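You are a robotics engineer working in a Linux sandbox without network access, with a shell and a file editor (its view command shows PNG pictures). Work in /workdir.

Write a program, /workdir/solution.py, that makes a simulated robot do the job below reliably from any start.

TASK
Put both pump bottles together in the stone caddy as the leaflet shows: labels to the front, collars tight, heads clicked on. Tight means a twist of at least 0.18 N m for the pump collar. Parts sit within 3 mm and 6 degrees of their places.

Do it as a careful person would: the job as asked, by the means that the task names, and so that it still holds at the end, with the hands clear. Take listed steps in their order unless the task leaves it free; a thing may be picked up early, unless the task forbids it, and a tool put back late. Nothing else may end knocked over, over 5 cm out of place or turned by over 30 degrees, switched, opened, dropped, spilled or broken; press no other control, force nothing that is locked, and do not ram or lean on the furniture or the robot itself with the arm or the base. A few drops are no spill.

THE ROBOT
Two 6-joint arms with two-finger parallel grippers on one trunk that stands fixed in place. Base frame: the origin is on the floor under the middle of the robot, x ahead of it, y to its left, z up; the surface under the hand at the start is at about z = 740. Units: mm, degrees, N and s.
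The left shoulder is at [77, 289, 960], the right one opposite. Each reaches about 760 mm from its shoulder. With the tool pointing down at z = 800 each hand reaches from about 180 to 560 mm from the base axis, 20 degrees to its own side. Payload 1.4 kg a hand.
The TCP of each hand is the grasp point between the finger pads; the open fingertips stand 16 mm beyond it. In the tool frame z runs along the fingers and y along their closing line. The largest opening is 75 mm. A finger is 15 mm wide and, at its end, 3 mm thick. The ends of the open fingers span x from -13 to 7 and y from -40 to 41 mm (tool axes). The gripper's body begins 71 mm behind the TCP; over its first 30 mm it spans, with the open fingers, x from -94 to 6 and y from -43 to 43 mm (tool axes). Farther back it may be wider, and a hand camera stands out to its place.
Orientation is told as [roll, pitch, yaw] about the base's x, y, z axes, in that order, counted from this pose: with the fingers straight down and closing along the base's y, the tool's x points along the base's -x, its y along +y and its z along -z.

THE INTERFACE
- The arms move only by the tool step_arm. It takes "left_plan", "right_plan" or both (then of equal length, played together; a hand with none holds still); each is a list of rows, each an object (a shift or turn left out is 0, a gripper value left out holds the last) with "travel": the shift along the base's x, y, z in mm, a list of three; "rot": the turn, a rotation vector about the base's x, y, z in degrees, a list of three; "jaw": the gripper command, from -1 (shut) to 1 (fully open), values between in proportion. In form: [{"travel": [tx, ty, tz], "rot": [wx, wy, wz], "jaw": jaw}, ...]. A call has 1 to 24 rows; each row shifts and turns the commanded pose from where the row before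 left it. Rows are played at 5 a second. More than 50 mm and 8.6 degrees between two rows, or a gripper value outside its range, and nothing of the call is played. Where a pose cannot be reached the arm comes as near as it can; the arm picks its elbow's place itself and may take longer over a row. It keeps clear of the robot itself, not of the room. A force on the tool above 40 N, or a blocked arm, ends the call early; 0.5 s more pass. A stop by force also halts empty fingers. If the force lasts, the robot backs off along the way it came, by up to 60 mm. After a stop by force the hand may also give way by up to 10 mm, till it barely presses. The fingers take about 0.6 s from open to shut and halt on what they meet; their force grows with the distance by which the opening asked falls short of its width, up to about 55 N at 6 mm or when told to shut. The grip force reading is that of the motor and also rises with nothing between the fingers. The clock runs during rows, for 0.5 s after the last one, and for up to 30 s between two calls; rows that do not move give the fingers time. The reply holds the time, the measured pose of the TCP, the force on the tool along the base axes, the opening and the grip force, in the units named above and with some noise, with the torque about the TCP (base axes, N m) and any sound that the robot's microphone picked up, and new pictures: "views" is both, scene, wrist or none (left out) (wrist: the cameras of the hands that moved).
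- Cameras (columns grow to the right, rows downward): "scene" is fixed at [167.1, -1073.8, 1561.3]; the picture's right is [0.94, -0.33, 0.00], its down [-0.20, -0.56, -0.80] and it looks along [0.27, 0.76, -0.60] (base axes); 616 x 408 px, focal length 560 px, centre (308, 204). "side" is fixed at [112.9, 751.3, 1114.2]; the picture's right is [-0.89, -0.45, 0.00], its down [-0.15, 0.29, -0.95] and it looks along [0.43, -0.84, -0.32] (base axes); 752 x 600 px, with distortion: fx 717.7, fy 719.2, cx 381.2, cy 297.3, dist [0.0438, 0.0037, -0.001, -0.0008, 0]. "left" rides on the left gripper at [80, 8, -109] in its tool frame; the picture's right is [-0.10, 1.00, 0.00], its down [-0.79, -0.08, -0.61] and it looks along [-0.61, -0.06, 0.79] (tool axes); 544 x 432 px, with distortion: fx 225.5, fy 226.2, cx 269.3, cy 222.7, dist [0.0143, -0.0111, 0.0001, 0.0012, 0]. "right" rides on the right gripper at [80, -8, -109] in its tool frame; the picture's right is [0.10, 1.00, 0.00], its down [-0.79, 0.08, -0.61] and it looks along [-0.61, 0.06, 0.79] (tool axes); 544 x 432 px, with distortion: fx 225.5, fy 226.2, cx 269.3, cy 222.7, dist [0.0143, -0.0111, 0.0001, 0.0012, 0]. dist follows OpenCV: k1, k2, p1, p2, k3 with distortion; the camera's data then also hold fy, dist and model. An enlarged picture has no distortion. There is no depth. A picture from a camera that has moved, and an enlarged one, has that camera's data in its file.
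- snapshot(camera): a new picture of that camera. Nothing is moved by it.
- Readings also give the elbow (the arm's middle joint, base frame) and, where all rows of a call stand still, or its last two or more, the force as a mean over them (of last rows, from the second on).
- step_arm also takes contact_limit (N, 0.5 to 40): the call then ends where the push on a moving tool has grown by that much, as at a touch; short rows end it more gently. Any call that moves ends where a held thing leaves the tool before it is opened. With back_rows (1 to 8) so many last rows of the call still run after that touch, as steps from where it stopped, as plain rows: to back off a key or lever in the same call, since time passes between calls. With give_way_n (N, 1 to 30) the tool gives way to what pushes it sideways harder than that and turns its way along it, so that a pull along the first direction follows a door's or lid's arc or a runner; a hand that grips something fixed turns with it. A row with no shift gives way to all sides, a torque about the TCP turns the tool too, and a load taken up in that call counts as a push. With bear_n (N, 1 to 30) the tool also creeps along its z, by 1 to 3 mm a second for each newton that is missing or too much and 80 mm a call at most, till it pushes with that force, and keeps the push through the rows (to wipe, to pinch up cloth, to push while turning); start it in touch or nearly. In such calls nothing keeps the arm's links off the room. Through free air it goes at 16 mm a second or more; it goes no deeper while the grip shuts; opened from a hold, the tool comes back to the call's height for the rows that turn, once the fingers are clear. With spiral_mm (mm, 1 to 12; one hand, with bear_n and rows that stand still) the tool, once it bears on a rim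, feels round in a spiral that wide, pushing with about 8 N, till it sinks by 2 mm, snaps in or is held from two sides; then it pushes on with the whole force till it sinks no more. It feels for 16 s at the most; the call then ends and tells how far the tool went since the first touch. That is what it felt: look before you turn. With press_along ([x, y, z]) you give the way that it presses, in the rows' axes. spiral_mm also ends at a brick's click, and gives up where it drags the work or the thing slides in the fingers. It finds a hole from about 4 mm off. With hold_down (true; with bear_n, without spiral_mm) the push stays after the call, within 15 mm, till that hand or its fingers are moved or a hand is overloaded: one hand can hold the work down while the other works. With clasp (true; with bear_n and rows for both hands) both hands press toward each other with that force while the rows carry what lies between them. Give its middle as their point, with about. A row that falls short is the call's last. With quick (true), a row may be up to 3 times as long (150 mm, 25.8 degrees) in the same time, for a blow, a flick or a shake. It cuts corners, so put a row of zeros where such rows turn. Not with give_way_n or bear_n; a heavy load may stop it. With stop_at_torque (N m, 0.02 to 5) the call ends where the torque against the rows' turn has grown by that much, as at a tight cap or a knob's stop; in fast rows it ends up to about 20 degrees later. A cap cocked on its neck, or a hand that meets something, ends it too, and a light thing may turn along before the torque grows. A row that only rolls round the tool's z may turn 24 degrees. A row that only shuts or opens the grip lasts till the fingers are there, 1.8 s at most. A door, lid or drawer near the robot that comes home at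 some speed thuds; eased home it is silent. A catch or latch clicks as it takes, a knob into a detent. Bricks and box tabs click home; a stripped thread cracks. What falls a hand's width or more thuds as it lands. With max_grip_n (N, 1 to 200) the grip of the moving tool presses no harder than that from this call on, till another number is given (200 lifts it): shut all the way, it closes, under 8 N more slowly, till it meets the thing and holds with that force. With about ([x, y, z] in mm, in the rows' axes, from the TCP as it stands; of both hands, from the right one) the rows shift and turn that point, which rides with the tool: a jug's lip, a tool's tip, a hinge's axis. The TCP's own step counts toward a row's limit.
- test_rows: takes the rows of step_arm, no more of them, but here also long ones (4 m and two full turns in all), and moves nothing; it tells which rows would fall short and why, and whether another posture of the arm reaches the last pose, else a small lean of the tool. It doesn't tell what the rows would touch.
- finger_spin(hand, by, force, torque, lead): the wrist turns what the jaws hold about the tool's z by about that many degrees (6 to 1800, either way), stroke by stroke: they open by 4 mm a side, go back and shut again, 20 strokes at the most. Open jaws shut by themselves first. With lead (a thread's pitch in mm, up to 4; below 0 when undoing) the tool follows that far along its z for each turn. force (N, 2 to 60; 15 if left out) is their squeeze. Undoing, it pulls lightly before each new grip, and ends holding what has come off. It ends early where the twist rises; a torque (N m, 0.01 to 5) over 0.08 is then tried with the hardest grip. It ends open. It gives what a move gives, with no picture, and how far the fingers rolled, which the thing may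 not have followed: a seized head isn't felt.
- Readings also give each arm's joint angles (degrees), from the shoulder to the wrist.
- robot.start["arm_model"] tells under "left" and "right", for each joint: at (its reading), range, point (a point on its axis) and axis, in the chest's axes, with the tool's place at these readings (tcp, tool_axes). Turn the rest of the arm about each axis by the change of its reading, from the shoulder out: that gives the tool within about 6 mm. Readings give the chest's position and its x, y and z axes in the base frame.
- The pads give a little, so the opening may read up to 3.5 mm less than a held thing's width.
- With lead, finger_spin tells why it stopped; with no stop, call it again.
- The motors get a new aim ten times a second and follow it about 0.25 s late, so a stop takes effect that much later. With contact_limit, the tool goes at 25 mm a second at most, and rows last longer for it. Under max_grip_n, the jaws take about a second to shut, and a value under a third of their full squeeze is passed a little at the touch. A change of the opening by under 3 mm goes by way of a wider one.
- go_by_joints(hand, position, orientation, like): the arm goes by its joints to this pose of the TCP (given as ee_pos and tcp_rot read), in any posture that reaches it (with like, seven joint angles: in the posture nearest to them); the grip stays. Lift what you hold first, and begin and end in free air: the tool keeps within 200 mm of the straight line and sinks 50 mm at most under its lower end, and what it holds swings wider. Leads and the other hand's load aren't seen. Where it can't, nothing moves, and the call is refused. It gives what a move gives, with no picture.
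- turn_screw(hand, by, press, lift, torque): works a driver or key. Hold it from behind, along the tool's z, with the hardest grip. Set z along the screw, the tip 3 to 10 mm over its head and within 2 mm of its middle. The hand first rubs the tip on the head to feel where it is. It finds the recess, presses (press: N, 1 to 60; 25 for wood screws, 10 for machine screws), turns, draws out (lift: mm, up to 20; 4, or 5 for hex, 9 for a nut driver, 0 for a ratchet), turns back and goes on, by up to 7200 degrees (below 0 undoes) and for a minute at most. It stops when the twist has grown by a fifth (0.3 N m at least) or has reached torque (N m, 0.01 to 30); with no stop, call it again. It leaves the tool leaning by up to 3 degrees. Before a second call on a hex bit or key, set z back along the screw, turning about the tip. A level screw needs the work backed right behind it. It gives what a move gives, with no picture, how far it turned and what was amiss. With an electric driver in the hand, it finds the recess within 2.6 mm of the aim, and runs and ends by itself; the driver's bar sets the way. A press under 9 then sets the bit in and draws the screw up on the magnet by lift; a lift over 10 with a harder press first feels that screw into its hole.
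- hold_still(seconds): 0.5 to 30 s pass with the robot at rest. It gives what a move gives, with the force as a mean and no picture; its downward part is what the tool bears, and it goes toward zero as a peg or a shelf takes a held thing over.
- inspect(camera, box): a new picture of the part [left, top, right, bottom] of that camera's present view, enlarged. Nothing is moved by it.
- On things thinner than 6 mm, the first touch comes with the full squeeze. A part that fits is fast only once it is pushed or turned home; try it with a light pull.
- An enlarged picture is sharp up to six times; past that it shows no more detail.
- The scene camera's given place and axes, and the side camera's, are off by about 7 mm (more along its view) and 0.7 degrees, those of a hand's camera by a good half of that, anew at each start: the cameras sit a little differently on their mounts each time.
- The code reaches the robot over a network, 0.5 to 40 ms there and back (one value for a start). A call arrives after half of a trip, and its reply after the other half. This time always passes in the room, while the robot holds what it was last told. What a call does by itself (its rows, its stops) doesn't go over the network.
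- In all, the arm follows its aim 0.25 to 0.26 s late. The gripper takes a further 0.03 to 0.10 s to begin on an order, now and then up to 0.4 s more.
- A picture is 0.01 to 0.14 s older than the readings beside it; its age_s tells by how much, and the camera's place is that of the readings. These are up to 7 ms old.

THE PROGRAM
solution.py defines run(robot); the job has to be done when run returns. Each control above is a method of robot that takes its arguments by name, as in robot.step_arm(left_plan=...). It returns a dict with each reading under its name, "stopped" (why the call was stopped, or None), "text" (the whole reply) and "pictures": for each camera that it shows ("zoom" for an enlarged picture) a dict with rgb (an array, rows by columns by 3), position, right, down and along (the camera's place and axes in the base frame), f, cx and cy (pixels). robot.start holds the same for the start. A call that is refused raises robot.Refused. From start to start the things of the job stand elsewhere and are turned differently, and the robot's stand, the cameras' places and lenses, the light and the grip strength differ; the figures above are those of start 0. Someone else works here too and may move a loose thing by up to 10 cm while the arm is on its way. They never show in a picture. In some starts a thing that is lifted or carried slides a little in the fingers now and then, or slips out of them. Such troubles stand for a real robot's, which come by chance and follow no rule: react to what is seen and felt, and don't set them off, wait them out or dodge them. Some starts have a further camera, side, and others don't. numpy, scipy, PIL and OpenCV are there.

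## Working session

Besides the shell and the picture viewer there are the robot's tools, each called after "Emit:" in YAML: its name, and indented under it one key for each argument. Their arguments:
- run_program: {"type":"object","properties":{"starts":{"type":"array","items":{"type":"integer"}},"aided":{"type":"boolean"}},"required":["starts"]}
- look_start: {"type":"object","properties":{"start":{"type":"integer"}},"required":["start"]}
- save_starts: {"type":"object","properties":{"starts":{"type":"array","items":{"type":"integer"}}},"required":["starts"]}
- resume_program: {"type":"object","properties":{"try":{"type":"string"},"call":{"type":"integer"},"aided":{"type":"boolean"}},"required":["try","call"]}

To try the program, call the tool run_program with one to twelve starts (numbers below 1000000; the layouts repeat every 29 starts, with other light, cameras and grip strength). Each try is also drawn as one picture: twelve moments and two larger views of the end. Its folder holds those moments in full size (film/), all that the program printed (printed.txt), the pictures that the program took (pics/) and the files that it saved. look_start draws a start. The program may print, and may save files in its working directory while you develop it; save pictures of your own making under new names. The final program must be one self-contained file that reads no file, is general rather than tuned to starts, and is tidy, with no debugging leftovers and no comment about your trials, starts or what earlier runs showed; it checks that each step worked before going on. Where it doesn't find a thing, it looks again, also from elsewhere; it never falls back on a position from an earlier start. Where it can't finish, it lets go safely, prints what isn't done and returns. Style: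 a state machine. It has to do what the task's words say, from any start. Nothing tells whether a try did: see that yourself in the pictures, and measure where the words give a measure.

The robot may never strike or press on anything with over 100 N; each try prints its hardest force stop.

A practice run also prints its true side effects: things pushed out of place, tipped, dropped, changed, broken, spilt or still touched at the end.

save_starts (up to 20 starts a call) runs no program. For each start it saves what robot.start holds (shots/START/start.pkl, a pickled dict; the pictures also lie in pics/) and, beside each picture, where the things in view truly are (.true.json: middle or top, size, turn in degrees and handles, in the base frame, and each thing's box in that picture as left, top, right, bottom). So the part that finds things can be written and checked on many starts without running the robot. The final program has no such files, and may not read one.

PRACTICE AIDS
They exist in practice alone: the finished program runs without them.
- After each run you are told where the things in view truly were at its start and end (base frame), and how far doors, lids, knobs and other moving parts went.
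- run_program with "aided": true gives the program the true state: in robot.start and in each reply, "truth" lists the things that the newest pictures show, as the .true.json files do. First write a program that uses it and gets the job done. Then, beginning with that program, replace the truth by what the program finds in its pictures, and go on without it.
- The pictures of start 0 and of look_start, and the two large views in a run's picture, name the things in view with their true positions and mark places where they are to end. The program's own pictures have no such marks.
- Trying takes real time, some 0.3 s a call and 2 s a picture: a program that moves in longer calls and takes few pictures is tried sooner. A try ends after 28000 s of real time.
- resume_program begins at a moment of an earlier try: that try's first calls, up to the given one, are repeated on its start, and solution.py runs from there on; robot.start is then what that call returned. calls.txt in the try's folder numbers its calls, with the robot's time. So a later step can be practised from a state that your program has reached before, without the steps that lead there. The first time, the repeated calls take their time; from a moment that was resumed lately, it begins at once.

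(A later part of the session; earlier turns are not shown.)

```bash
cd /workdir && cat src/60_find.py src/10_shapes.py
```

```text
# ---------------------------------------------------------------------------- searching

WORK_AREA = np.array([[245.0, -740.0], [900.0, 450.0]])
CELLS = box(range(260, 800, 20), range(-700, 441, 20), [TABLE + 12])
LEAFLET_PLACES = box(range(560, 900, 6), range(-420, 320, 6), [TABLE])
LEAFLET_ATTITUDES = spin(Z, np.arange(-112, -67, 2.0)) @ spin(X, -30)

# The tone of each kind, and the range of its lightness against the table.
LOOKS = {
    "caddy": ("grey", -1.5, -0.25), "stand": ("warm", -2, 0.2), "amber": ("warm", -2, 0.2), "green": ("green", -2.5, 0),
    "barrel": ("grey", -0.35, 1), "spring": ("grey", -0.9, -0.1), "piston": ("blue", -2, 0.2),
    "collar": ("grey", -3, -0.7), "head": ("grey", -3, -0.7),
}
Guess = namedtuple("Guess", "value kind placed")
UNSURE = -0.15  # the evidence of a pixel that tells nothing, between -1 for bare table and 1 for the right tone
OVERHANG = 24  # the pixels by which a thing may jut out of a picture


def patch(xs, ys, zs):
    """A grid of points, half a millimetre apart, on a face."""
    axes = [np.arange(low, high + 0.1, 0.5) for low, high in (xs, ys, zs)]
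    return np.stack(np.meshgrid(*axes, indexing="ij"), -1).squeeze()


# Where a thing is lettered, the normal of that face, and the turns after which its outline is the same.
Lettering = namedtuple("Lettering", "points normal turns")
LETTERING = {"caddy": Lettering(patch((-80, 80), (-41, -33), (31, 31)), UP, (0, 180)),
             **dict.fromkeys(BOTTLES, Lettering(patch((-12, 12), (-25, -25), (46, 71)), (0, -1, 0), (0, 90, 180, 270)))}


class Finder:
    """Finds things by their colour against the table, and tells them apart by their outline.

    Unseen is, for each cell of the table, the chance that a thing there has been overlooked.
    """

    def __init__(self, eyes):
        self.eyes, self.rig, self.scene, self.belief = eyes, eyes.rig, eyes.scene, eyes.belief
        self.leaflet = self.scene.enlist("leaflet")
        self.leaflet_votes = np.zeros((len(LEAFLET_ATTITUDES), len(LEAFLET_PLACES)))
        self.unseen = np.ones(len(CELLS))

    def likeliest(self, lost):
        """Where to look next: a free cell that is little seen, near the other things or where one was lost."""
        def nearness(things):
            return np.max([np.exp(-(norm((CELLS - thing.middle)[:, :2], axis=1) / 170) ** 4) for thing in things], 0)

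        across, behind, _ = apply(inv(self.leaflet.pose), CELLS).T
        free = self.scene.distances(np.c_[CELLS, np.full(len(CELLS), 10)], self.scene.obstacles()) > 0
        odds = nearness(self.scene.known()) + (4 * nearness(lost) if lost else 0)
        odds *= self.unseen * free * ((behind < 0) | (abs(across) > 230))
        neighbours = norm(CELLS[:, None] - CELLS, axis=2) < 45
        best = np.argmax(odds * (neighbours @ odds))
        self.unseen[neighbours[best]] /= 2
        return CELLS[best]

    def scan(self, wide):
        """Checks the known things in a wide picture, and looks closely at whatever else is on the table."""
        camera = wide.camera
        ground = wide.on_level(np.indices(wide.smooth.shape[:2]).T.swapaxes(0, 1)[..., ::-1], TABLE + 10)
        scales = wide.f / apply(inv(camera.pose), ground)[..., 2].clip(40)
        area = ((ground[..., :2] > WORK_AREA[0]) & (ground[..., :2] < WORK_AREA[1])).all(-1)
        table = area & ~self.cover(wide, self.scene.known())
        if table.sum() < 2000:
            return
        cells = wide.project(CELLS)
        self.unseen *= 1 - wide.showing(table * np.minimum(scales, 0.8)).sample(cells[None])[0] * wide.holds(cells, 15)
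        tones, light = wide.tones(table)
        coloured = np.any(list(tones.values()), axis=0)
        tones["grey"] |= ~coloured & (morph(light, cv2.MORPH_BLACKHAT, 20 * np.median(scales[table])) > 0.2)
        for tone in ("warm", "green", "blue"):
            rim = morph(tones[tone], cv2.MORPH_DILATE, 7) & tones["grey"]
            tones[tone], tones["grey"] = tones[tone] | rim, tones["grey"] & ~rim
        bare = area & ~morph(coloured | tones["grey"], cv2.MORPH_DILATE, 3) & (light > -0.5)
        unchecked = [thing for thing in self.scene.known(*LOOKS) if thing.parent is None]
        for _ in range(30):
            for thing in [thing for thing in unchecked if self.eyes.doubt(camera, thing) < 5]:
                unchecked.remove(thing)
                self.check(wide, tones, thing)
            cover = self.cover(wide, [thing for thing in self.scene.known() if thing not in unchecked])
            blobs = [(size, tone, blob) for tone, mask in tones.items()
                     for size, blob in self.blobs(mask & area, bare, cover, scales)]
            if not blobs:
                break
            _, tone, blob = max(blobs, key=lambda each: each[0])
            picture = self.rig.picture(camera, ground[blob], 18)
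            guesses = self.guesses(picture, wide, tone, blob, bare & table, cover) if picture else []
            if not any(self.adopt(picture, guess, unchecked) for guess in guesses[:2]):
                area &= ~blob
        self.scene.anchor()

    def cover(self, picture, things):
        """The part of the picture that the arms and these things fill."""
        mask = np.zeros(picture.smooth.shape[:2], np.uint8)
        for thing in things:
            mask |= picture.silhouette(thing.shape, thing.pose, 4 + 3 * thing.shape.rough)
        for arm in self.scene.arms:
            own = picture.camera is arm.camera
            for shape, placed in arm.outlines():
                mask |= picture.silhouette(shape, placed, 3 if own else 15)
            for *centre, radius in [] if own else place_balls(inv(picture.camera.pose), arm.balls(arm.joints, arm.gap)):
                if centre[2] > 60:
                    cv2.circle(mask, picture.pixels(np.array(centre)).astype(int).tolist(),
                               int((radius + 10) * picture.f / centre[2]), 1, -1)
        return mask > 0

    @staticmethod
    def blobs(mask, table, cover, scales):
        """The patches of the mask that have the bulk of a thing and table around them, with their area."""
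        _, labels = cv2.connectedComponents(morph(mask & ~cover, cv2.MORPH_CLOSE, 3).astype(np.uint8))
        sizes = np.bincount(labels.ravel(), (scales ** -2.0).ravel())
        thick = cv2.distanceTransform((labels > 0).astype(np.uint8), cv2.DIST_L2, 3) > np.maximum(4.5 * scales, 1.5)
        for label in np.unique(labels[thick]):
            blob = labels == label
            around = morph(blob, cv2.MORPH_DILATE, 9) & ~morph(blob, cv2.MORPH_DILATE, 5)
            if sizes[label] < 45000 and (around & table & ~cover).sum() > 0.15 * around.sum() + 0.35 * (around & ~cover).sum():
                yield sizes[label], blob

    def guesses(self, picture, wide, tone, blob, bare, cover):
        """What the patch may be and how it would lie, the best guess first."""
        middle = np.argwhere(blob).mean(0)[::-1]
        scale = picture.scale_at(wide.on_level(middle, TABLE + 20))
        factor = min(1.0, 1 / scale)
        small = picture.reduced(factor)
        near, bare, cover = (small.adopt(wide, mask) for mask in (blob, bare, cover))
        if not bare.any():
            return []
        tones, light = small.tones(bare)
        unsure = cover | np.any([mask for name, mask in tones.items() if name != tone], axis=0)
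        found = []
        for kind, (own_tone, darkest, lightest) in LOOKS.items():
            shape = SHAPES[kind]
            if own_tone != tone:
                continue
            mask = picture.coils(scale).reduced(factor).smooth > 0.5 if kind == "spring" else tones[tone]
            mask = morph(mask, cv2.MORPH_CLOSE, 4)
            evidence = np.where(unsure | (mask & ~morph(near, cv2.MORPH_DILATE, 16)), UNSURE, 2.0 * mask - 1)
            options = []
            for down in RESTS[kind] if self.scene.lost(kind) else RESTS[kind][:1]:
                for turn in range(0, 360, 10):
                    attitude = spin(Z, turn) @ pose(swing(down, -UP))
                    value, placed = self.match(small, evidence, kind, attitude, wide, middle)
                    options.append(Guess(value * (1 if down is RESTS[kind][0] else 0.97), kind, placed))
            best = max(options, key=lambda guess: guess.value)
            inside = small.silhouette(shape, best.placed)
            shown = inside & ~unsure
            if best.value > 0.4 * inside.sum() > 0 and mask[shown].mean() > 0.65 and darkest < np.median(light[shown]) < lightest:
                found.append(best)
        return sorted(found, key=lambda guess: -guess.value)

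    @staticmethod
    def match(picture, evidence, kind, attitude, wide, pixel):
        """Slides a thing over the table, from the ray through a pixel of the wide picture, to the most evidence."""
        shape = SHAPES[kind]
        height = apply(resting(kind, attitude, np.zeros(2)), shape.middle)[2]
        middle = wide.on_level(pixel, height)
        inside = picture.silhouette(shape, resting(kind, attitude, middle))
        outside = morph(inside, cv2.MORPH_DILATE, 7)
        left, top, width, high = cv2.boundingRect(outside.astype(np.uint8))
        if not width:
            return 0.0, resting(kind, attitude, middle)
        template = (1.5 * inside - 0.5 * outside)[top:top + high, left:left + width]
        padded = np.pad(evidence.astype(np.float32), OVERHANG, constant_values=UNSURE)
        _, value, _, corner = cv2.minMaxLoc(cv2.matchTemplate(padded, template.astype(np.float32), cv2.TM_CCORR))
        pixel = picture.project(middle) + corner - (left, top) - OVERHANG
        return value, resting(kind, attitude, picture.on_level(pixel, height))

    def adopt(self, picture, guess, unchecked):
        """Takes a guess for true if its edges bear it out: as a known thing seen anew, a lost one, or a new one."""
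        camera, shape = picture.camera, SHAPES[guess.kind]
        middle = apply(guess.placed, shape.middle)
        carry = carried(inv(shift(*middle)) @ guess.placed)
        slack = math.sqrt(np.trace(self.belief.spread(None, camera)[3:, 3:]))
        spread = carry @ variances((2, 2, 2, slack, slack, 5)) @ carry.T
        along = carry[:, :3] @ (middle - camera.pose[:3, 3]) * (0.01 + 0.015 * slack)
        placed = inv(camera.pose) @ guess.placed
        fit = Fit(picture, shape, placed, spread + np.outer(along, along),
                  self.scene.occlusion(camera, guess.kind, middle, unchecked)).best()
        if fit.match < 0.65 or fit.share < 0.45:
            return False
        twins = [thing for thing in unchecked if thing.kind == guess.kind
                 and norm(thing.middle - middle) < 10 + 4 * self.eyes.doubt(camera, thing)]
        if twins and fit.match < shape.clear:
            return False
        thing = min(twins or self.scene.lost(guess.kind) or [self.scene.enlist(guess.kind)],
                    key=lambda each: norm(each.middle - middle))
        placed = placed @ screw(fit.step)
        if twins:
            unchecked.remove(thing)
            turn = heading((inv(camera.pose @ placed) @ thing.pose)[:3, X])
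            placed = placed @ spin(Z, turn)
        else:
            thing.put(None, resting(guess.kind, spin(Z, rotvec(camera.pose @ placed @ inv(guess.placed))[2]) @ guess.placed,
                                    middle), (40, 40, 0.3, 0.3, 0.3, 8))
            thing.trust, thing.fronts = 0, list(LETTERING[guess.kind].turns) if guess.kind in LETTERING else [0]
        self.belief.expect(camera, thing, placed, (1.5, 1.5, 0.03 * norm(placed[:3, 3]), 90, 90, 90),
                           pose(swing(UP, inv(placed)[:3, 3] - shape.middle), shape.middle))
        thing.trust = min(thing.trust + 1, FULL_TRUST)
        if self.eyes.sight(picture, thing):
            self.read_front(picture, thing)
        if fit.match < shape.clear:
            thing.unsettle((0.08 * shape.radius, 0.08 * shape.radius, 0, 0, 0, 3))
        return True

    def check(self, wide, tones, thing):
        """Looks closely at a thing unless it is well known and its colour still shows where it should."""
        shown = wide.silhouette(thing.shape, thing.pose) & ~self.cover(wide, set(self.scene.known()) - {thing})
        if shown.sum() < 25:
            return
        if thing.trust >= FULL_TRUST and len(thing.fronts) == 1 and tones[LOOKS[thing.kind][0]][shown].mean() > 0.5:
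            return
        picture = self.eyes.close_up(wide.camera, [thing], 0.4)
        seen = picture and self.eyes.sight(picture, thing)
        if seen:
            thing.trust = min(thing.trust + 1, FULL_TRUST)
            self.read_front(picture, thing)
        elif seen is False:
            thing.trust -= 1 if tones[LOOKS[thing.kind][0]][shown].mean() > 0.15 else FULL_TRUST

    def read_front(self, picture, thing):
        """Narrows down which side of the thing is lettered, and turns its frame to match."""
        for turn in list(thing.fronts):
            if len(thing.fronts) == 1:
                break
            share = self.letters(picture, thing, turn)
            if share > 0.16:
                thing.fronts = [turn]
            elif share < 0.04 and thing.kind in BOTTLES:
                thing.fronts.remove(turn)
        if len(thing.fronts) == 1:
            thing.turn_frame(thing.fronts.pop())
            thing.fronts = [0]

    def letters(self, picture, thing, turn=0):
        """The share of light strokes where the letters would be after this turn; not a number if that is hidden."""
        lettering = LETTERING[thing.kind]
        placed = inv(picture.camera.pose) @ thing.pose @ spin(Z, turn)
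        local = apply(placed, lettering.points)
        pixels, few = picture.pixels(local), local[::8, ::8].reshape(-1, 3)
        hidden = self.scene.occlusion(picture.camera, thing.kind, thing.middle, [thing])
        if angle(-few.mean(0), placed[:3, :3] @ lettering.normal) > 75 or picture.scale_at(thing.middle) < 1.2 \
                or not picture.holds(pixels).all() or hidden(few).mean() > 0.1:
            return math.nan
        return (morph(np.log(picture.sample(pixels).mean(2) + BLACK_LEVEL), cv2.MORPH_TOPHAT, 11) > 0.12).mean()

    def place_leaflet(self, wide):
        """Votes for the places where the leaflet's outline would have edges on it and print within."""
        steps = np.linspace(0.03, 0.97, 16)
        sides = [(np.c_[420 * steps - 210, 0 * steps, 0 * steps + z], (0, 0, way)) for z, way in ((9, -1), (307, 1))]
        sides += [(np.c_[0 * steps + 210 * way, 0 * steps, 307 * steps], (way, 0, 0)) for way in (-1, 1)]
        inner, outer = (np.vstack([points + step * np.array(way) for points, way in sides]) for step in (-7, 7))
        face = box(range(-180, 181, 45), [0], range(40, 281, 40))
        light = np.log(wide.smooth[..., 2] + BLACK_LEVEL)
        printed = cv2.blur((morph(light, cv2.MORPH_BLACKHAT, 7) > 0.15).astype(np.float32), (15, 15))
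        shown = 1 - self.cover(wide, self.scene.known(*LOOKS)).astype(np.float32)
        layers = wide.showing(cv2.merge([morph(light, cv2.MORPH_CLOSE, 3), np.minimum(10 * printed, 1), shown]))
        for attitude, votes in zip(LEAFLET_ATTITUDES, self.leaflet_votes):
            pixels = [wide.project(LEAFLET_PLACES[:, None] + apply(attitude, points)) for points in (inner, outer, face)]
            within, without, sheet = (layers.sample(each) * wide.holds(each)[..., None] for each in pixels)
            step = (within - without)[..., 0]
            edges = np.clip(np.maximum(step, -0.3 * step) / 0.15, 0, 1) * within[..., 2] * without[..., 2]
            votes += (edges.mean(1) * (sheet[..., 1] * sheet[..., 2]).mean(1)) ** 2
        turn, place = np.unravel_index(self.leaflet_votes.argmax(), self.leaflet_votes.shape)
        self.leaflet.local, self.leaflet.trust = shift(*LEAFLET_PLACES[place]) @ LEAFLET_ATTITUDES[turn], FULL_TRUST


# ---------------------------------------------------------------------------- shapes


class Solid:
    """A convex piece of a thing."""

    def __init__(self, points):
        self.points = np.asarray(points, float)
        hull = ConvexHull(self.points)
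        self.planes = hull.equations[np.unique(hull.equations.round(4), axis=0, return_index=True)[1]]
        self.middle = self.points.mean(0)
        self.radius = norm(self.points - self.middle, axis=1).max()
        face, corner = np.nonzero(hull.neighbors > np.arange(hull.nsimplex)[:, None])
        sides = hull.equations[np.c_[face, hull.neighbors[face, corner]]]
        ends = np.c_[hull.simplices[face, (corner + 1) % 3], hull.simplices[face, (corner + 2) % 3]]
        bent = (sides[:, 0, :3] * sides[:, 1, :3]).sum(1) < 0.99999
        self.edges, self.sides = self.points[ends[bent]], sides[bent]

    def hides(self, eye, points, grow):
        """Which points lie in or behind this piece, seen from the eye."""
        rays = points - eye
        result = np.zeros(len(points), bool)
        reach = np.clip(rays @ (self.middle - eye) / (rays * rays).sum(1), 0, 1)
        near = norm(eye + reach[:, None] * rays - self.middle, axis=1) < self.radius + abs(grow)
        if near.any():
            height = self.planes[:, :3] @ eye + self.planes[:, 3] - grow
            slope = rays[near] @ self.planes[:, :3].T + 1e-12
            crossing = -height / slope
            enter = np.where(slope < 0, crossing, 0).max(1)
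            leave = np.where(slope > 0, crossing, 1).min(1)
            result[near] = np.maximum(enter, 0) < np.minimum(leave, 1)
        return result

    def outline(self, eye):
        """The edges of the silhouette, each running so that edge x ray points outwards."""
        edges = self.edges[(self.sides @ np.r_[eye, 1] > 0).sum(1) == 1]
        a, b = edges[:, 0], edges[:, 1]
        inward = (np.cross(b - a, a - eye) * (a - self.middle)).sum(1) < 0
        edges[inward] = edges[inward, ::-1]
        return edges


class Shape:
    """Convex pieces, lines on their faces, and the change of colour that sets the whole off.

    rough is how far the true outline may stray from this one, either how much an edge counts whose
    colours change the other way, and shade the height up to which the outline is lost in its shadow.
    """

    detail = 2.5  # the longest step by which it may be sought
    tries = 3  # from how many starts it is fitted
    worth = 30  # the number of independent points on its contour
    sure = 0.6  # the part of its outline that has to be found where it is expected
    clear = 0.8  # the same, where its place is in doubt
    phases = (0.0,)

    def __init__(self, pieces, tint, marks=(), rough=0.15, either=0.2, shade=-1.0):
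        self.solids = [Solid(piece) for piece in pieces]
        self.tint, self.rough, self.either, self.shade = np.array(tint, np.float32), rough, either, shade
        self.marks = [np.stack([loop, np.roll(loop, 1, 0)], 1) for loop in marks]
        self.points = np.vstack(pieces)
        self.middle = (self.points.min(0) + self.points.max(0)) / 2
        self.radius = norm(self.points - self.middle, axis=1).max()

    def hides(self, eye, points, grow=-0.05):
        return np.any([solid.hides(eye, points, grow) for solid in self.solids], axis=0)

    def contour(self, eye, count):
        """Points spread evenly over the edges that the eye sees, their tangents, and which are outermost."""
        edges = np.vstack([solid.outline(eye) for solid in self.solids] + self.marks)
        a, b = edges[:, 0], edges[:, 1]
        length = norm(unit(a - eye) - unit(b - eye), axis=1) + 1e-12
        at = (np.arange(count) + 0.5) / count * length.sum()
        edge = np.searchsorted(length.cumsum(), at)
        points = b[edge] + (a - b)[edge] * ((length.cumsum()[edge] - at) / length[edge])[:, None]
        tangents = unit(b - a)[edge]
        beyond = points + 0.8 * unit(np.cross(tangents, points - eye))
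        outer = ~self.hides(eye, eye + 3 * (beyond - eye))
        seen = ~self.hides(eye, points) & (outer | bool(self.marks)) & (points[:, 2] > self.shade)
        return points[seen], tangents[seen], outer[seen]


class Coil(Shape):
    """The spring. Its contour is both edges of its wire, which may begin at any phase around the axis."""

    detail, tries, worth, sure, clear, phases = 0.55, 16, 100, 0.74, 0.74, np.arange(0, 360, 45.0)
    RADIUS, WIRE, TURNS, LENGTH = 7.6, 0.75, 6, 26.0

    def __init__(self):
        super().__init__([lathe((8.3, 0), (8.3, self.LENGTH))], (0, 0, 0), rough=0.1, either=1.0)

    def contour(self, eye, count):
        turns = np.linspace(-1, self.TURNS + 1, count)
        wire = np.c_[self.RADIUS * np.cos(2 * math.pi * turns), self.RADIUS * np.sin(2 * math.pi * turns),
                     np.interp(turns, (0, self.TURNS), (self.WIRE, self.LENGTH - self.WIRE))]
        tangents = unit(np.gradient(wire, axis=0)) * (-1) ** np.arange(count)[:, None]
        points = wire + self.WIRE * unit(np.cross(tangents, wire - eye))
        along = unit(points - eye) @ (wire - eye).T
        crossed = ((wire - eye) ** 2).sum(1) - along ** 2 < self.WIRE ** 2
        seen = ~(crossed & (abs(turns[:, None] - turns) > 0.1)).any(1)
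        return points[seen], tangents[seen], seen[seen]


class Head(Shape):
    """The pump head. Seen at a grazing angle its glossy top mirrors the room, and has no outline to go by."""

    def __init__(self):
        tip = (-38, 4.8, 3.25, 18.2)
        super().__init__([lathe((10.6, 0), (11.05, 0.6), (11.45, 9.4)),
                          lathe((13.6, 8.5), (15.9, 10.6), (17, 12.84), (17, 21.5), (14.04, 25)),
                          spout((-12, 10.6, 4.8, 18.6), (-27.8, 7.8, 3.2, 20), tip)],
                         DARK, [ring(14.04, 25), spout(tip)], rough=0.25)

    def contour(self, eye, count):
        points, tangents, outer = super().contour(eye, count)
        near_rim = (points[:, :2] @ eye[:2] > 0) & (norm(points[:, :2], axis=1) < 15)
        plain = ~outer | near_rim | (unit(np.cross(tangents, points - eye))[:, 2] < 0.95)
        return points[plain], tangents[plain], outer[plain]


def ring(radius, z, count=40):
    turn = np.arange(count) * 2 * math.pi / count
    return np.c_[radius * np.cos(turn), radius * np.sin(turn), np.full(count, float(z))]


def lathe(*profile):
    return np.vstack([ring(radius, z) for radius, z in profile])


def oblong(half_x, half_y, corner, z, x=0.0, y=0.0):
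    """A level rectangle with rounded corners."""
    points = []
    for quarter, (sx, sy) in enumerate(((1, 1), (-1, 1), (-1, -1), (1, -1))):
        for turn in np.radians([0, 45, 90]) + quarter * math.pi / 2:
            points.append([x + sx * (half_x - corner) + corner * math.cos(turn),
                           y + sy * (half_y - corner) + corner * math.sin(turn), z])
    return np.array(points)


def box(xs, ys, zs):
    return np.array(list(itertools.product(xs, ys, zs)), float)


def spout(*sections):
    """Upright sections (y, half width, half height, middle height) along the y axis."""
    return np.vstack([oblong(wide, high, 0.55 * high, y, y=z)[:, [0, 2, 1]] for y, wide, high, z in sections])


def bottle_shape(tint):
    body = np.vstack([oblong(25, 25, 6.8, 0), oblong(25, 25, 6.8, 81), ring(16.6, 94.7)])
    return Shape([body, lathe((16.6, 93.7), (17, 99.3), (16.55, 108))], tint, [ring(13.6, 108)], rough=0.25, either=0.5)


def finger_pieces(side, gap):
    """One finger as its own hand's camera sees it, in the tool frame."""
    sections = [box(xs, side * (gap / 2 + np.array(ys)), [z]) for z, xs, ys in (
        (16, (-5, 4), (0, 2.2)), (14, (-7.5, 6), (0, 2.7)), (-11.9, (-31, 6), (0.8, 7)), (-53, (-68, 6), (3, 23.7)))]
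    return [np.vstack(sections[:3]), np.vstack(sections[2:])]


DARK = (-0.45, -0.45, -0.1)
POCKET_X = {"amber": -52.0, "green": 52.0}
FINGER_SHAPES = {side: Shape(finger_pieces(side, 0), DARK) for side in (-1, 1)}
GRIPPER_SHAPE = Shape([box((-94, 6), (-60, 60), (-92, -53)), box((-74, -14), (-30, 30), (-190, -90))], DARK)
CAMERA_SHAPE = Shape([box((62, 112), (-32, 32), (-145, -92)), box((-14, 70), (-14, 14), (-134, -106))], DARK)
SHAPES = {
    "leaflet": Shape([box((-210, 210), (-1, 1), (0, 307)), apply(spin(X, 30), box((-210, 210), (0, 193), (0, 3)))],
                     (0.4, 0.4, 0.4), rough=2.0),
    "caddy": Shape([np.vstack([oblong(100 - bevel, 47.9 - bevel, 2.5, z) for bevel, z in ((0, 0), (0, 30), (1, 31))])], DARK,
                   [oblong(99.5, 47.4, 2.5, 30.6)] + [oblong(28.3, 28.3, 6, 31, x) for x in POCKET_X.values()],
                   rough=0.3, shade=5),
    "stand": Shape([box((-70, 70), (-35, 35), (0, 76))], (0.6, -0.4, -0.8),
                   [ring(13.8, 76) + [x, 0, 0] for x in (-35, 35)], rough=0.5),
    "amber": bottle_shape((0.6, -0.4, -0.6)),
    "green": bottle_shape((-1, 1.2, -0.6)),
    "barrel": Shape([lathe((2.05, 0), (2.85, 0.8), (2.85, 57)), lathe((3.8, 56.2), (13.05, 64.1), (13.05, 95)),
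                     lathe((16.2, 94), (16.2, 97)), lathe((13.2, 96), (13.2, 106))], (-1.2, -1.2, 2.8),
                    [ring(10.2, 106), ring(13.2, 106), ring(16.2, 94), ring(16.2, 97)], either=0.8),
    "spring": Coil(),
    "piston": Shape([lathe((9.67, 0), (9.67, 2.2)), lathe((8.8, 1), (8.8, 9)), lathe((8.8, 7), (9.65, 8.5), (9.65, 9.5)),
                     lathe((5.6, 8.5), (5.6, 47), (4.7, 48))], (-0.7, 0, 0.7), [ring(3, 48)]),
    "collar": Shape([lathe((20.5, 0), (20.7, 18.3), (17.45, 21.5)), lathe((17.07, 20.5), (17.07, 27.2), (14.84, 29.3))],
                    DARK, [ring(6.1, 29.3)], rough=0.2),
    "head": Head(),
}

# The ways in which a thing can rest, as the direction in it that then points down. It is laid out in the first.
UPRIGHT, UPSIDE_DOWN, ON_SIDE = (0, 0, -1), (0, 1e-6, 1), (1, 0, 0)
RESTS = {
    "caddy": [UPRIGHT],
    "stand": [UPRIGHT],
    "amber": [UPRIGHT, ON_SIDE],
    "green": [UPRIGHT, ON_SIDE],
    "barrel": [(0, -0.995, -0.105), UPSIDE_DOWN],
    "spring": [UPRIGHT, ON_SIDE],
    "piston": [UPRIGHT, (0.994, 0, 0.107)],
    "collar": [UPRIGHT, ON_SIDE, (0.926, 0, 0.377), UPSIDE_DOWN],
    "head": [UPRIGHT, (0, -0.477, -0.878), (0.833, -0.338, -0.438), (-0.833, -0.338, -0.438),
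             (0.945, -0.326, 0), (-0.945, -0.326, 0), UPSIDE_DOWN],
}
ROLL_STEPS = {"amber": 90, "green": 90, "head": 360}


def resting(kind, attitude, place, level=TABLE):
    """The pose of a thing that rests in this attitude, with its middle over the place."""
    shape, attitude = SHAPES[kind], pose(attitude)
    return shift(*(place[:2] - apply(attitude, shape.middle)[:2]), level - apply(attitude, shape.points)[:, 2].min()) @ attitude


# For keeping clear, a thing is a few blocks with rounded corners along its own z axis.
Block = namedtuple("Block", "half_x half_y corner foot top y", defaults=[0.0])


def post(radius, foot, top):
    return Block(radius, radius, radius, foot, top)


def block_distance(points, block):
    dx = abs(points[..., 0]) - block.half_x + block.corner
    dy = abs(points[..., 1] - block.y) - block.half_y + block.corner
    flat = np.hypot(np.maximum(dx, 0), np.maximum(dy, 0)) + np.minimum(np.maximum(dx, dy), 0) - block.corner
    high = abs(points[..., 2] - (block.foot + block.top) / 2) - (block.top - block.foot) / 2
    return np.hypot(np.maximum(flat, 0), np.maximum(high, 0)) + np.minimum(np.maximum(flat, high), 0)


BOTTLE_BLOCKS = [Block(25, 25, 7, 0, 88), post(17, 88, 108)]
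BLOCKS = {
    "leaflet": [Block(214, 4, 0, 0, 310)],
    "caddy": [Block(100, 48, 2, 0, 31)],
    "stand": [Block(70, 35, 0, 0, 76)],
    "amber": BOTTLE_BLOCKS,
    "green": BOTTLE_BLOCKS,
    "barrel": [post(3, 0, 60), post(16.2, 94, 97), post(13.2, 60, 106)],
    "spring": [post(8.4, 0, 26)],
    "piston": [post(9.7, 0, 10), post(5.6, 10, 48)],
    "collar": [post(20.7, 0, 29.3)],
    "head": [post(17, 0, 25), Block(8, 13, 4, 14, 24, -25)],
}
```

```bash
cd /workdir && cat src/50_rig.py && sed -n 150,244p src/40_belief.py
```

```text
# ---------------------------------------------------------------------------- moving and looking

ROW_TRAVEL, ROW_TURN, MAX_ROWS = 45.0, 8.2, 24
GREATEST_LAG = 11.0


class Setback(Exception):
    """A step did not go as planned."""


class Rig:
    """Talks to the robot, and keeps the scene up to date with its replies.

    Snapped tells whether a snap has been heard since the fingers last closed.
    """

    def __init__(self, robot, scene):
        self.robot, self.scene, self.reply, self.snapped = robot, scene, robot.start, False

    def take(self, reply):
        self.reply = reply
        self.snapped |= "snap" in str(reply.get("heard"))
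        for arm in self.scene.arms:
            arm.follow(arm.reading(reply))
            arm.gap = reply[arm.name + "_finger_gap"]

    def play(self, arm, rows, **options):
        """Plays the rows; returns why they were stopped, or None."""
        for first in range(0, len(rows), MAX_ROWS):
            self.take(self.robot.step_arm(**{arm.name + "_plan": rows[first:first + MAX_ROWS]}, **options))
            if self.reply["stopped"]:
                arm.aim = arm.joints
                break
        return self.reply["stopped"]

    def relax(self, arm):
        """Aims the arm at where it stands, so that it no longer strains against anything."""
        joints = arm.joints.clip(LOWEST + 1, HIGHEST - 1)
        tool = arm.shoulder @ forward(joints) @ inv(TOOL_DOWN)
        with contextlib.suppress(self.robot.Refused):
            self.take(self.robot.go_by_joints(
                hand=arm.name, position=tool[:3, 3].tolist(), like=list(self.reply[arm.name + "_joint angles"]),
                orientation=Rotation.from_matrix(tool[:3, :3]).as_euler("xyz", degrees=True).tolist()))
            arm.aim = joints

    @staticmethod
    def rows(postures, pace):
        """Rows along straight lines in joint space, starting and ending gently."""
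        postures = np.array(postures)
        knots = np.arange(len(postures))

        def steps(at):
            tools = forward(np.stack([np.interp(at, knots, joint) for joint in postures.T], 1))
            return np.diff(tools[:, :3, 3], axis=0), rotvec(tools[1:] @ inv(tools[:-1]))

        fine = np.linspace(0, knots[-1], 20 * knots[-1] + 1)
        travel, turn = steps(fine)
        time = np.r_[0, np.maximum(norm(travel, axis=1) / ROW_TRAVEL, norm(turn, axis=1) / ROW_TURN).cumsum()] / pace
        shares = np.ones(1) if time[-1] < 0.5 else np.r_[0.5, np.ones(math.ceil(time[-1]) - 1), 0.5]
        travel, turn = steps(np.interp(np.r_[0, shares.cumsum()] / shares.sum() * time[-1], time, fine))
        return [{"travel": a.tolist(), "rot": b.tolist()} for a, b in zip(travel, turn)]

    def drive(self, arm, postures, pace=1.0, gap=None, touching=False, **options):
        """Moves the aim through the postures. In free air, where the arm comes to rest shows where it is aiming."""
        rows = self.rows([arm.aim, *postures], pace)
        if gap is not None:
            rows[0]["jaw"] = self.jaw(gap)
        arm.aim = postures[-1]
        stopped = self.play(arm, rows, **options)
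        if stopped and not (touching and options):
            raise Setback(f"the {arm.name} arm was stopped: {stopped}")
        if arm.lag() > GREATEST_LAG and not touching:
            raise Setback(f"the {arm.name} hand was held back")
        if "out of reach" in self.reply["text"]:
            self.relax(arm)
        elif not touching:
            arm.aim = arm.aim + 0.4 * (arm.joints - arm.aim)
        return stopped

    def trace(self, arm, tools, force):
        """Moves the aim through tool poses that lie close together, one in each row, bearing down more and more."""
        postures = np.vstack([arm.aim, arm.joints_for(np.array(tools))])
        postures += np.linspace(0, yielding(arm.joints, -force, apply(inv(arm.base.pose), arm.held.middle)), len(postures))
        arm.aim = postures[-1]
        stopped = self.play(arm, [row for pair in zip(postures, postures[1:]) for row in self.rows(pair, 1.0)])
        if stopped:
            raise Setback(f"the {arm.name} arm was stopped: {stopped}")

    def push(self, arm, joints, force, point):
        """Aims so far past a posture that the hand pushes upwards with this force at the point, and in no other way."""
        self.drive(arm, [joints + yielding(joints, force, apply(inv(arm.base.pose), point))], 0.1, touching=True)

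    @staticmethod
    def line(arm, goal):
        """Postures that take the tool straight to the goal."""
        start = arm.tool_at(arm.aim)
        step = unscrew(inv(start) @ goal)
        parts = np.linspace(0, 1, 2 + int(norm(step) / 12))[1:]
        return arm.joints_for(np.array([start @ screw(part * step) for part in parts]))

    def glide(self, arm, goal, pace=0.35, **options):
        postures = self.line(arm, goal)
        if arm.leeway(postures).min() < -2:
            raise Setback(f"the {arm.name} arm does not reach")
        return self.drive(arm, postures, pace, **options)

    def settle(self, arm, goal, tries=4):
        """Glides to the goal, and makes up for what the joints' friction holds back."""
        for _ in range(tries):
            if norm(unscrew(inv(arm.tool.pose) @ goal)) > 1.0:
                self.glide(arm, goal)

    def rise(self, arm, height, pace=0.4):
        """Upwards into free air, as far as the arm reaches."""
        postures = self.line(arm, aloft(arm.tool.pose, height))
        postures = postures[np.minimum.accumulate(arm.leeway(postures)) > min(-0.5, arm.leeway(arm.joints))]
        if len(postures):
            self.drive(arm, postures, pace, touching=True)
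            if arm.lag() > GREATEST_LAG:
                self.relax(arm)
            arm.aim = arm.joints

    @staticmethod
    def jaw(gap):
        return float(np.clip(2 * gap / FULL_GAP - 1, -1, 1))

    def grip(self, arm, force):
        arm.squeezing, self.snapped = True, False
        self.play(arm, [{"jaw": -1.0}], max_grip_n=force)

    def open(self, arm, gap):
        self.play(arm, [{"jaw": self.jaw(gap)}])
        arm.squeezing = False

    def picture(self, camera, points=None, margin=0.0):
        """A new picture, enlarged around the points if any are given; None if they are out of view."""
        if points is None:
            data = self.robot.snapshot(camera=camera.name)["pictures"][camera.name]
        else:
            local = apply(inv(camera.pose), points)
            local = local[local[:, 2] > 30]
            if not len(local):
                return None
            pixels = camera.f * local[:, :2] / local[:, 2:] + camera.centre
            low, high = np.maximum(pixels.min(0), 0), np.minimum(pixels.max(0), camera.size)
            if (high <= low).any():
                return None
            wanted = high - low + 2 * margin * camera.f / local[:, 2].mean()
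            size = camera.size * np.clip((wanted / camera.size).max(), 1 / 6, 1)
            corner = np.clip((low + high - size) / 2, 0, camera.size - size)
            frame = np.round(np.r_[corner, corner + size]).astype(int).tolist()
            data = self.robot.inspect(camera=camera.name, box=frame)["pictures"]["zoom"]
        for arm in self.scene.arms:
            if camera is arm.camera:
                arm.follow(camera_pose(data) @ inv(arm.mount))
        return Picture(camera, data)


def verdict(verdicts):
    """True if any picture shows the thing, else False if any shows that it is not there, else None."""
    return max(verdicts, key=[None, False, True].index, default=None)


class Eyes:
    """Measures where things are whose place is roughly known."""

    def __init__(self, rig, scene):
        self.rig, self.scene, self.belief = rig, scene, scene.belief

    def fit(self, picture, frame, shape, hidden):
        placed = self.belief.between(picture.camera, frame)[0]
        middle = apply(placed, shape.middle)
        along_view = carried(inv(pose(swing(UP, middle), middle)) @ placed)
        across, deep = 0.1 + 0.0002 * norm(middle), 0.006 * norm(middle)
        floor = along_view @ variances((across, across, deep, 0.5, 0.5, 0.2)) @ along_view.T
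        fit = Fit(picture, shape, placed, self.belief.spread(picture.camera, frame) + floor, hidden).best()
        fit.absorb = lambda: self.belief.absorb(picture.camera, frame, fit.step, fit.information, floor)
        return fit

    def find_fingers(self, arm, picture):
        """Learns how the camera sits on its hand from the outline of the fingers."""
        shape = Shape(finger_pieces(-1, arm.gap) + finger_pieces(1, arm.gap), DARK)
        mount = arm.camera.local
        fit = self.fit(picture, arm.tool, shape, lambda points, _: GRIPPER_SHAPE.hides(mount[:3, 3], apply(mount, points)))
        if fit.match > 0.55:
            fit.absorb()
        return fit.match > 0.55

    def trial(self, picture, thing):
        return self.fit(picture, thing, thing.shape, self.scene.occlusion(picture.camera, thing.kind, thing.middle, [thing]))

    def find_spout(self, picture, head, fit):
        """The round body of a head fits at any turn, so the head is turned to where its spout is clearly seen."""
        if fit.share < 0.5 or not 0.4 < fit.match < 0.93 or fit.spout() > 0.12:
            return fit
        best = max(fit.spun(), key=Fit.spout)
        if best.spout() < max(fit.spout(), 0) + 0.08 or best.match < max(fit.match + 0.06, 0.8):
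            return fit
        head.turn_frame(best.phase + best.step[5])
        head.loosen((0, 0, 0, 0, 0, 5))
        return self.trial(picture, head)

    def sight(self, picture, thing):
        """True if the thing is seen about where it should be, False if it is not, None if the picture does not tell."""
        fit = self.trial(picture, thing)
        if thing.kind == "head" and not any(thing is arm.held for arm in self.scene.arms):
            fit = self.find_spout(picture, thing, fit)
        doubt = self.doubt(picture.camera, thing)
        if fit.share < 0.2:
            if fit.share > 0.08 and fit.match > 0.8 and fit.surprise < 6 and doubt < 2:
                fit.absorb()
            return None
        if fit.match < 0.45 or fit.surprise > 30:
            return False
        if fit.match < (thing.shape.sure if doubt < 8.5 else thing.shape.clear):
            return None
        fit.absorb()
        return True

    def doubt(self, camera, thing):
        """The greatest standard deviation of the thing's middle across the camera's line of sight."""
        sight = apply(inv(thing.pose), camera.pose[:3, 3]) - thing.shape.middle
        carry = carried(pose(swing(UP, sight), thing.shape.middle))[:2]
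        return math.sqrt(np.linalg.eigvalsh(carry @ self.belief.spread(camera, thing) @ carry.T)[-1])

    def in_view(self, camera, thing):
        """The points of the thing's outline that the camera should see, and their share of the whole."""
        placed = inv(camera.pose) @ thing.pose
        points, _, outer = thing.shape.contour(inv(placed)[:3, 3], 80)
        local = apply(placed, points[outer])
        pixels = camera.f * local[:, :2] / np.maximum(local[:, 2:], 1) + camera.centre
        seen = (local[:, 2] > 30) & (pixels > 0).all(1) & (pixels < camera.size).all(1)
        seen[seen] = ~self.scene.occlusion(camera, thing.kind, thing.middle, [thing])(local[seen])
        return apply(camera.pose, local[seen]), seen.sum() / max(len(seen), 1)

    def close_up(self, camera, things, least=0.15):
        """An enlarged picture of those of the things of which enough is in view, or None."""
        views = [(thing, *self.in_view(camera, thing)) for thing in things]
        shown = [(thing, points) for thing, points, share in views if share > least]
        if not shown:
            return None
        return self.rig.picture(camera, np.vstack([points for _, points in shown]),
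                                5 + 3 * max(self.doubt(camera, thing) for thing, _ in shown))

    def look(self, camera, *things, also=()):
        """One enlarged picture of the things, with a verdict on each; the others are measured if they show."""
        picture = self.close_up(camera, things)
        if not picture:
            return [None] * len(things)
        for thing in also:
            self.sight(picture, thing)
        return [self.sight(picture, thing) for thing in things]

    def gauge(self, cameras, thing, socket, heights, guides):
        """Puts a part at that of the heights in the socket at which it is seen best, and gives the verdict on it.

        The first height is the one that is expected. The guides are things nearby that show where the socket is.
        """
        turn = spin(Z, heading((inv(socket.pose) @ thing.pose)[:3, X]))
        span = np.vstack([apply(socket.pose @ shift(z=z), thing.shape.points) for z in heights])
        span = span[span[:, 2] > span[:, 2].max() - 130]
        pictures = list(filter(None, (self.rig.picture(camera, span, 10) for camera in cameras)))
        for picture, guide in itertools.product(pictures, guides):
            self.sight(picture, guide)

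        def evidence(height):
            thing.put(socket, shift(z=height) @ turn, (0.7, 0.7, 1.3, 1.5, 1.5, 3))
            fits = [self.trial(picture, thing) for picture in pictures]
            return 0.2 * (height == heights[0]) + sum(fit.match - thing.shape.sure + 0.05 - 0.01 * fit.surprise
                                                      for fit in fits if fit.share > 0.2)

        if evidence(heights[0]) < 0.6:
            evidence(max(heights, key=evidence))
        return verdict([self.sight(picture, thing) for picture in pictures])

    def find_held(self, arm):
        """Measures how the held thing sits in the fingers, where it may have slid or swung; False if it is not found."""
        thing, pad = arm.held, shift(*PAD)
        thing.loosen((1.5, 0.3, 1.5, 0.5, 4, 0.5), arm.tool.pose @ pad)
        seen = self.look(arm.camera, thing)[0]
        if seen:
            return True
        thing.loosen((5, 1, 5, 4, 8, 4), arm.tool.pose @ pad)
        believed = thing.local
        swung = {degrees: pad @ spin(Y, degrees) @ inv(pad) @ believed for degrees in range(-105, 106, 15)}
        picture = self.rig.picture(arm.camera, np.vstack([apply(arm.tool.pose @ local, thing.shape.points)
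                                                          for local in swung.values()]), 10)

        def match(degrees):
            thing.local = swung[degrees]
            fit = self.trial(picture, thing)
            return fit.match * min(fit.share / 0.4, 1) - abs(degrees) / 1000 - 0.1 * bool(degrees)

        if picture and match(max(swung, key=match)) > 0.6 and self.sight(picture, thing):
            return True
        thing.local = believed
        return seen is None


        turn = Rotation.from_euler("xyz", reply[self.name + "_tcp_rot"], degrees=True).as_matrix()
        return pose(turn, reply[self.name + "_ee_pos"]) @ TOOL_DOWN

    def follow(self, read):
        """Takes a new reading of the tool; what was learnt about the old posture alone fades."""
        joints = inverse(inv(self.shoulder) @ read)
        keep = math.exp(-norm(joints - self.joints) / WOBBLE_RANGE)
        self.linkage.bend(joints)
        self.wobble.local = screw(keep * unscrew(self.wobble.local))
        self.wobble.fade(keep)
        self.wobble.loosen(WOBBLE * math.sqrt(1 - keep * keep))

    def tool_at(self, joints):
        return self.base.pose @ forward(joints + self.linkage.offsets) @ (self.wobble.local @ self.tool.local)

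    def joints_for(self, tools):
        return inverse(inv(self.base.pose) @ tools @ inv(self.wobble.local @ self.tool.local)) - self.linkage.offsets

    def leeway(self, joints):
        """Degrees left to the nearest joint limit; a nearly straight elbow counts by the reach that is left.

        A wrist that is bent more than it reads meets its stop early, the more so the straighter the elbow.
        """
        bend = np.maximum(joints[..., 2] - FOREARM_BEND, 1)
        wrist = WRIST_STOP - joints[..., 3] - self.linkage.offsets[3] * (0.5 + 32 / bend)
        reach = np.minimum(0.0196 * bend ** 2 - 1, 0.44 * bend)
        return np.min([np.minimum(joints - LOWEST, HIGHEST - joints).min(-1), wrist, reach], axis=0)

    def lag(self):
        """How far the tool is from where it is aimed."""
        return norm((forward(self.joints) - forward(self.aim))[:3, 3])

    def outlines(self):
        """The shapes of the hand with their poses."""
        tool = self.tool.pose
        return [(GRIPPER_SHAPE, tool)] + [(shape, tool @ shift(y=side * self.gap / 2)) for side, shape in FINGER_SHAPES.items()]

    def link_balls(self, joints):
        chain = links(joints + self.linkage.offsets)
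        return np.concatenate([place_balls(self.base.pose @ link, balls) for link, balls in zip(chain, LINK_BALLS)], -2)

    def balls(self, joints, gap, cargo=None):
        balls = hand_balls(round(gap))
        if cargo:
            balls = np.vstack([balls, place_balls(cargo.local, cargo.balls)])
        return np.concatenate([place_balls(self.tool_at(joints), balls), self.link_balls(joints)], -2)


class Thing(Frame):
    """A thing of the job. Its origin is at its foot, z is its axis and -y its front.

    trust counts the looks that found it against those that did not. fronts are the turns about its axis
    at which its lettered side may yet be.
    """

    def __init__(self, belief, kind):
        super().__init__(belief, None, np.eye(4), np.zeros(6))
        self.kind, self.shape, self.blocks = kind, SHAPES[kind], BLOCKS[kind]
        self.trust, self.fronts = 0, [0]
        balls = []
        for block in self.blocks:
            half = min(block.half_x, block.half_y)
            radius = block.corner + math.hypot(half - block.corner, block.half_y - block.corner)
            levels = np.linspace(block.foot, block.top, 3 + int((block.top - block.foot) / max(radius, 10)))
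            balls += [(x, block.y, z, radius) for z in levels[1:-1] for x in {half - block.half_x, block.half_x - half}]
        self.balls = np.array(balls)

    @property
    def middle(self):
        return apply(self.pose, self.shape.middle)

    def put(self, parent, local, spread):
        """Forgets where the thing was. The spread is along and about the room's axes, at its middle."""
        self.parent, self.local = parent, local
        self.fade(0)
        self.unsettle(spread)

    def settled(self):
        """The way of resting that is nearest to the present attitude, and the attitude that goes with it."""
        rolls = spin(Z, np.arange(0, 360, ROLL_STEPS.get(self.kind, 1)))
        downs = apply(pose(self.pose) @ rolls, unit(RESTS[self.kind]))
        roll, way = np.unravel_index(downs[..., 2].argmin(), downs.shape[:2])
        return RESTS[self.kind][way], pose(swing(downs[roll, way], -UP) @ self.pose[:3, :3])

    def turn_frame(self, degrees):
        """Turns the frame about the axis without moving the thing."""
        carry, covariance = carried(spin(Z, degrees)), self.belief.covariance
        self.local = self.local @ spin(Z, degrees)
        covariance[self.block] = carry @ covariance[self.block]
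        covariance[:, self.block] = covariance[:, self.block] @ carry.T

    def unsettle(self, spread):
        self.loosen(spread, shift(*self.middle))
```

```bash
cd /workdir && cat tmp/t14.py && grep -l "stand left the hand\|stand did not stay" runs/*/printed.txt | head -20; for r in $(grep -l "stand left the hand" runs/*/printed.txt | xargs -n1 dirname); do echo == $r; grep -n "STOP\|SETBACK\|MOVE.*stand" $r/log.txt | head -8 | cut -c1-260; done
```

```text
from dev.ld import *
import re,glob,sys
for d in sum((sorted(glob.glob(f'runs/{r}_start*/log.txt')) for r in sys.argv[1:]),[]):
    run=d.split('/')[1]
    for l in open(d):
        m=re.match(r'\[(\d+) .*MOVE stand',l)
        if m:
            try: job=load(f'{run}/st/{m.group(1)}_choose.pkl')
            except Exception as e: print(run,e);break
            P=job.planner;st=job.scene.best('stand');o=[]
            for t in job.scene.loose(*PUMP_PARTS,*BOTTLES):
                if norm(t.middle-st.middle)>280: continue
                f=lambda pk:min([(round(float(p.costs.min()),1),HOLDS[t.kind].index(p.hold)) for p in pk],default=(np.inf,0))
                a=f(P.all_picks(t))
                if a[0]>5: o.append((t.kind,t.middle[:2].round().tolist(),a,f(P.all_picks(t,st))))
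            print(run,int(run.split('start')[1])%29,l.strip().split('cost')[1].split('pick')[0],*o);breakdirname: missing operand
Try 'dirname --help' for more information.
```

```bash
cd /workdir && for f in runs/0[12-3]*_start*/log.txt; do if grep -q "MOVE stand" $f; then n=$(awk '/MOVE /{s=($0 ~ /MOVE stand/)} s && /SETBACK|STOP/{print}' $f | head -2 | cut -c1-200); echo "$f $(grep -c 'MOVE stand' $f) $n"; fi; done
```

```text
runs/023_start7/log.txt 2 
runs/024_start1/log.txt 2 
runs/024_start6/log.txt 3 
runs/025_start10/log.txt 3 
runs/025_start15/log.txt 6 [145 t128 c33] SETBACK grasp the fingers did not close on the stand
[164 t140 c35] SETBACK grasp the fingers did not close on the stand
runs/025_start17/log.txt 2 
runs/025_start18/log.txt 1 [130 t94 c35] SETBACK grasp the fingers did not close on the stand
runs/026_start15/log.txt 3 
runs/026_start18/log.txt 3 
runs/026_start6/log.txt 3 [151 t125 c28]     right 9 rows [201.3   0.8   2.5]  -> [ 574.3 -321.5  900.4] F [ 4.7 -0.9  0.7] T [0.03, -0.02, 0.03] gap 0.2 40.4 STOP stopped in row 8 (right hand): the held thing left the tool; t
[151 t125 c28] SETBACK carry the right arm was stopped: stopped in row 8 (right hand): the held thing left the tool; the commanded pose is now the measured one
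runs/029_start27/log.txt 2 
runs/030_start30/log.txt 4 
runs/030_start36/log.txt 5 
runs/030_start39/log.txt 2 
runs/031_start35/log.txt 4 
runs/031_start44/log.txt 2 
runs/031_start47/log.txt 2 
runs/032_start1000/log.txt 2 
runs/032_start1001/log.txt 2 
runs/032_start1004/log.txt 32 [205 t174 c49]     right 11 rows [244.7  40.2   3.5]  -> [ 644.9 -279.9  897. ] F [6.1 0.5 0.9] T [0.0, 0.04, 0.01] gap 0.0 42.2 STOP stopped in row 11 (right hand): the held thing left the tool; the 
[205 t174 c49] SETBACK carry the right arm was stopped: stopped in row 11 (right hand): the held thing left the tool; the commanded pose is now the measured one
```

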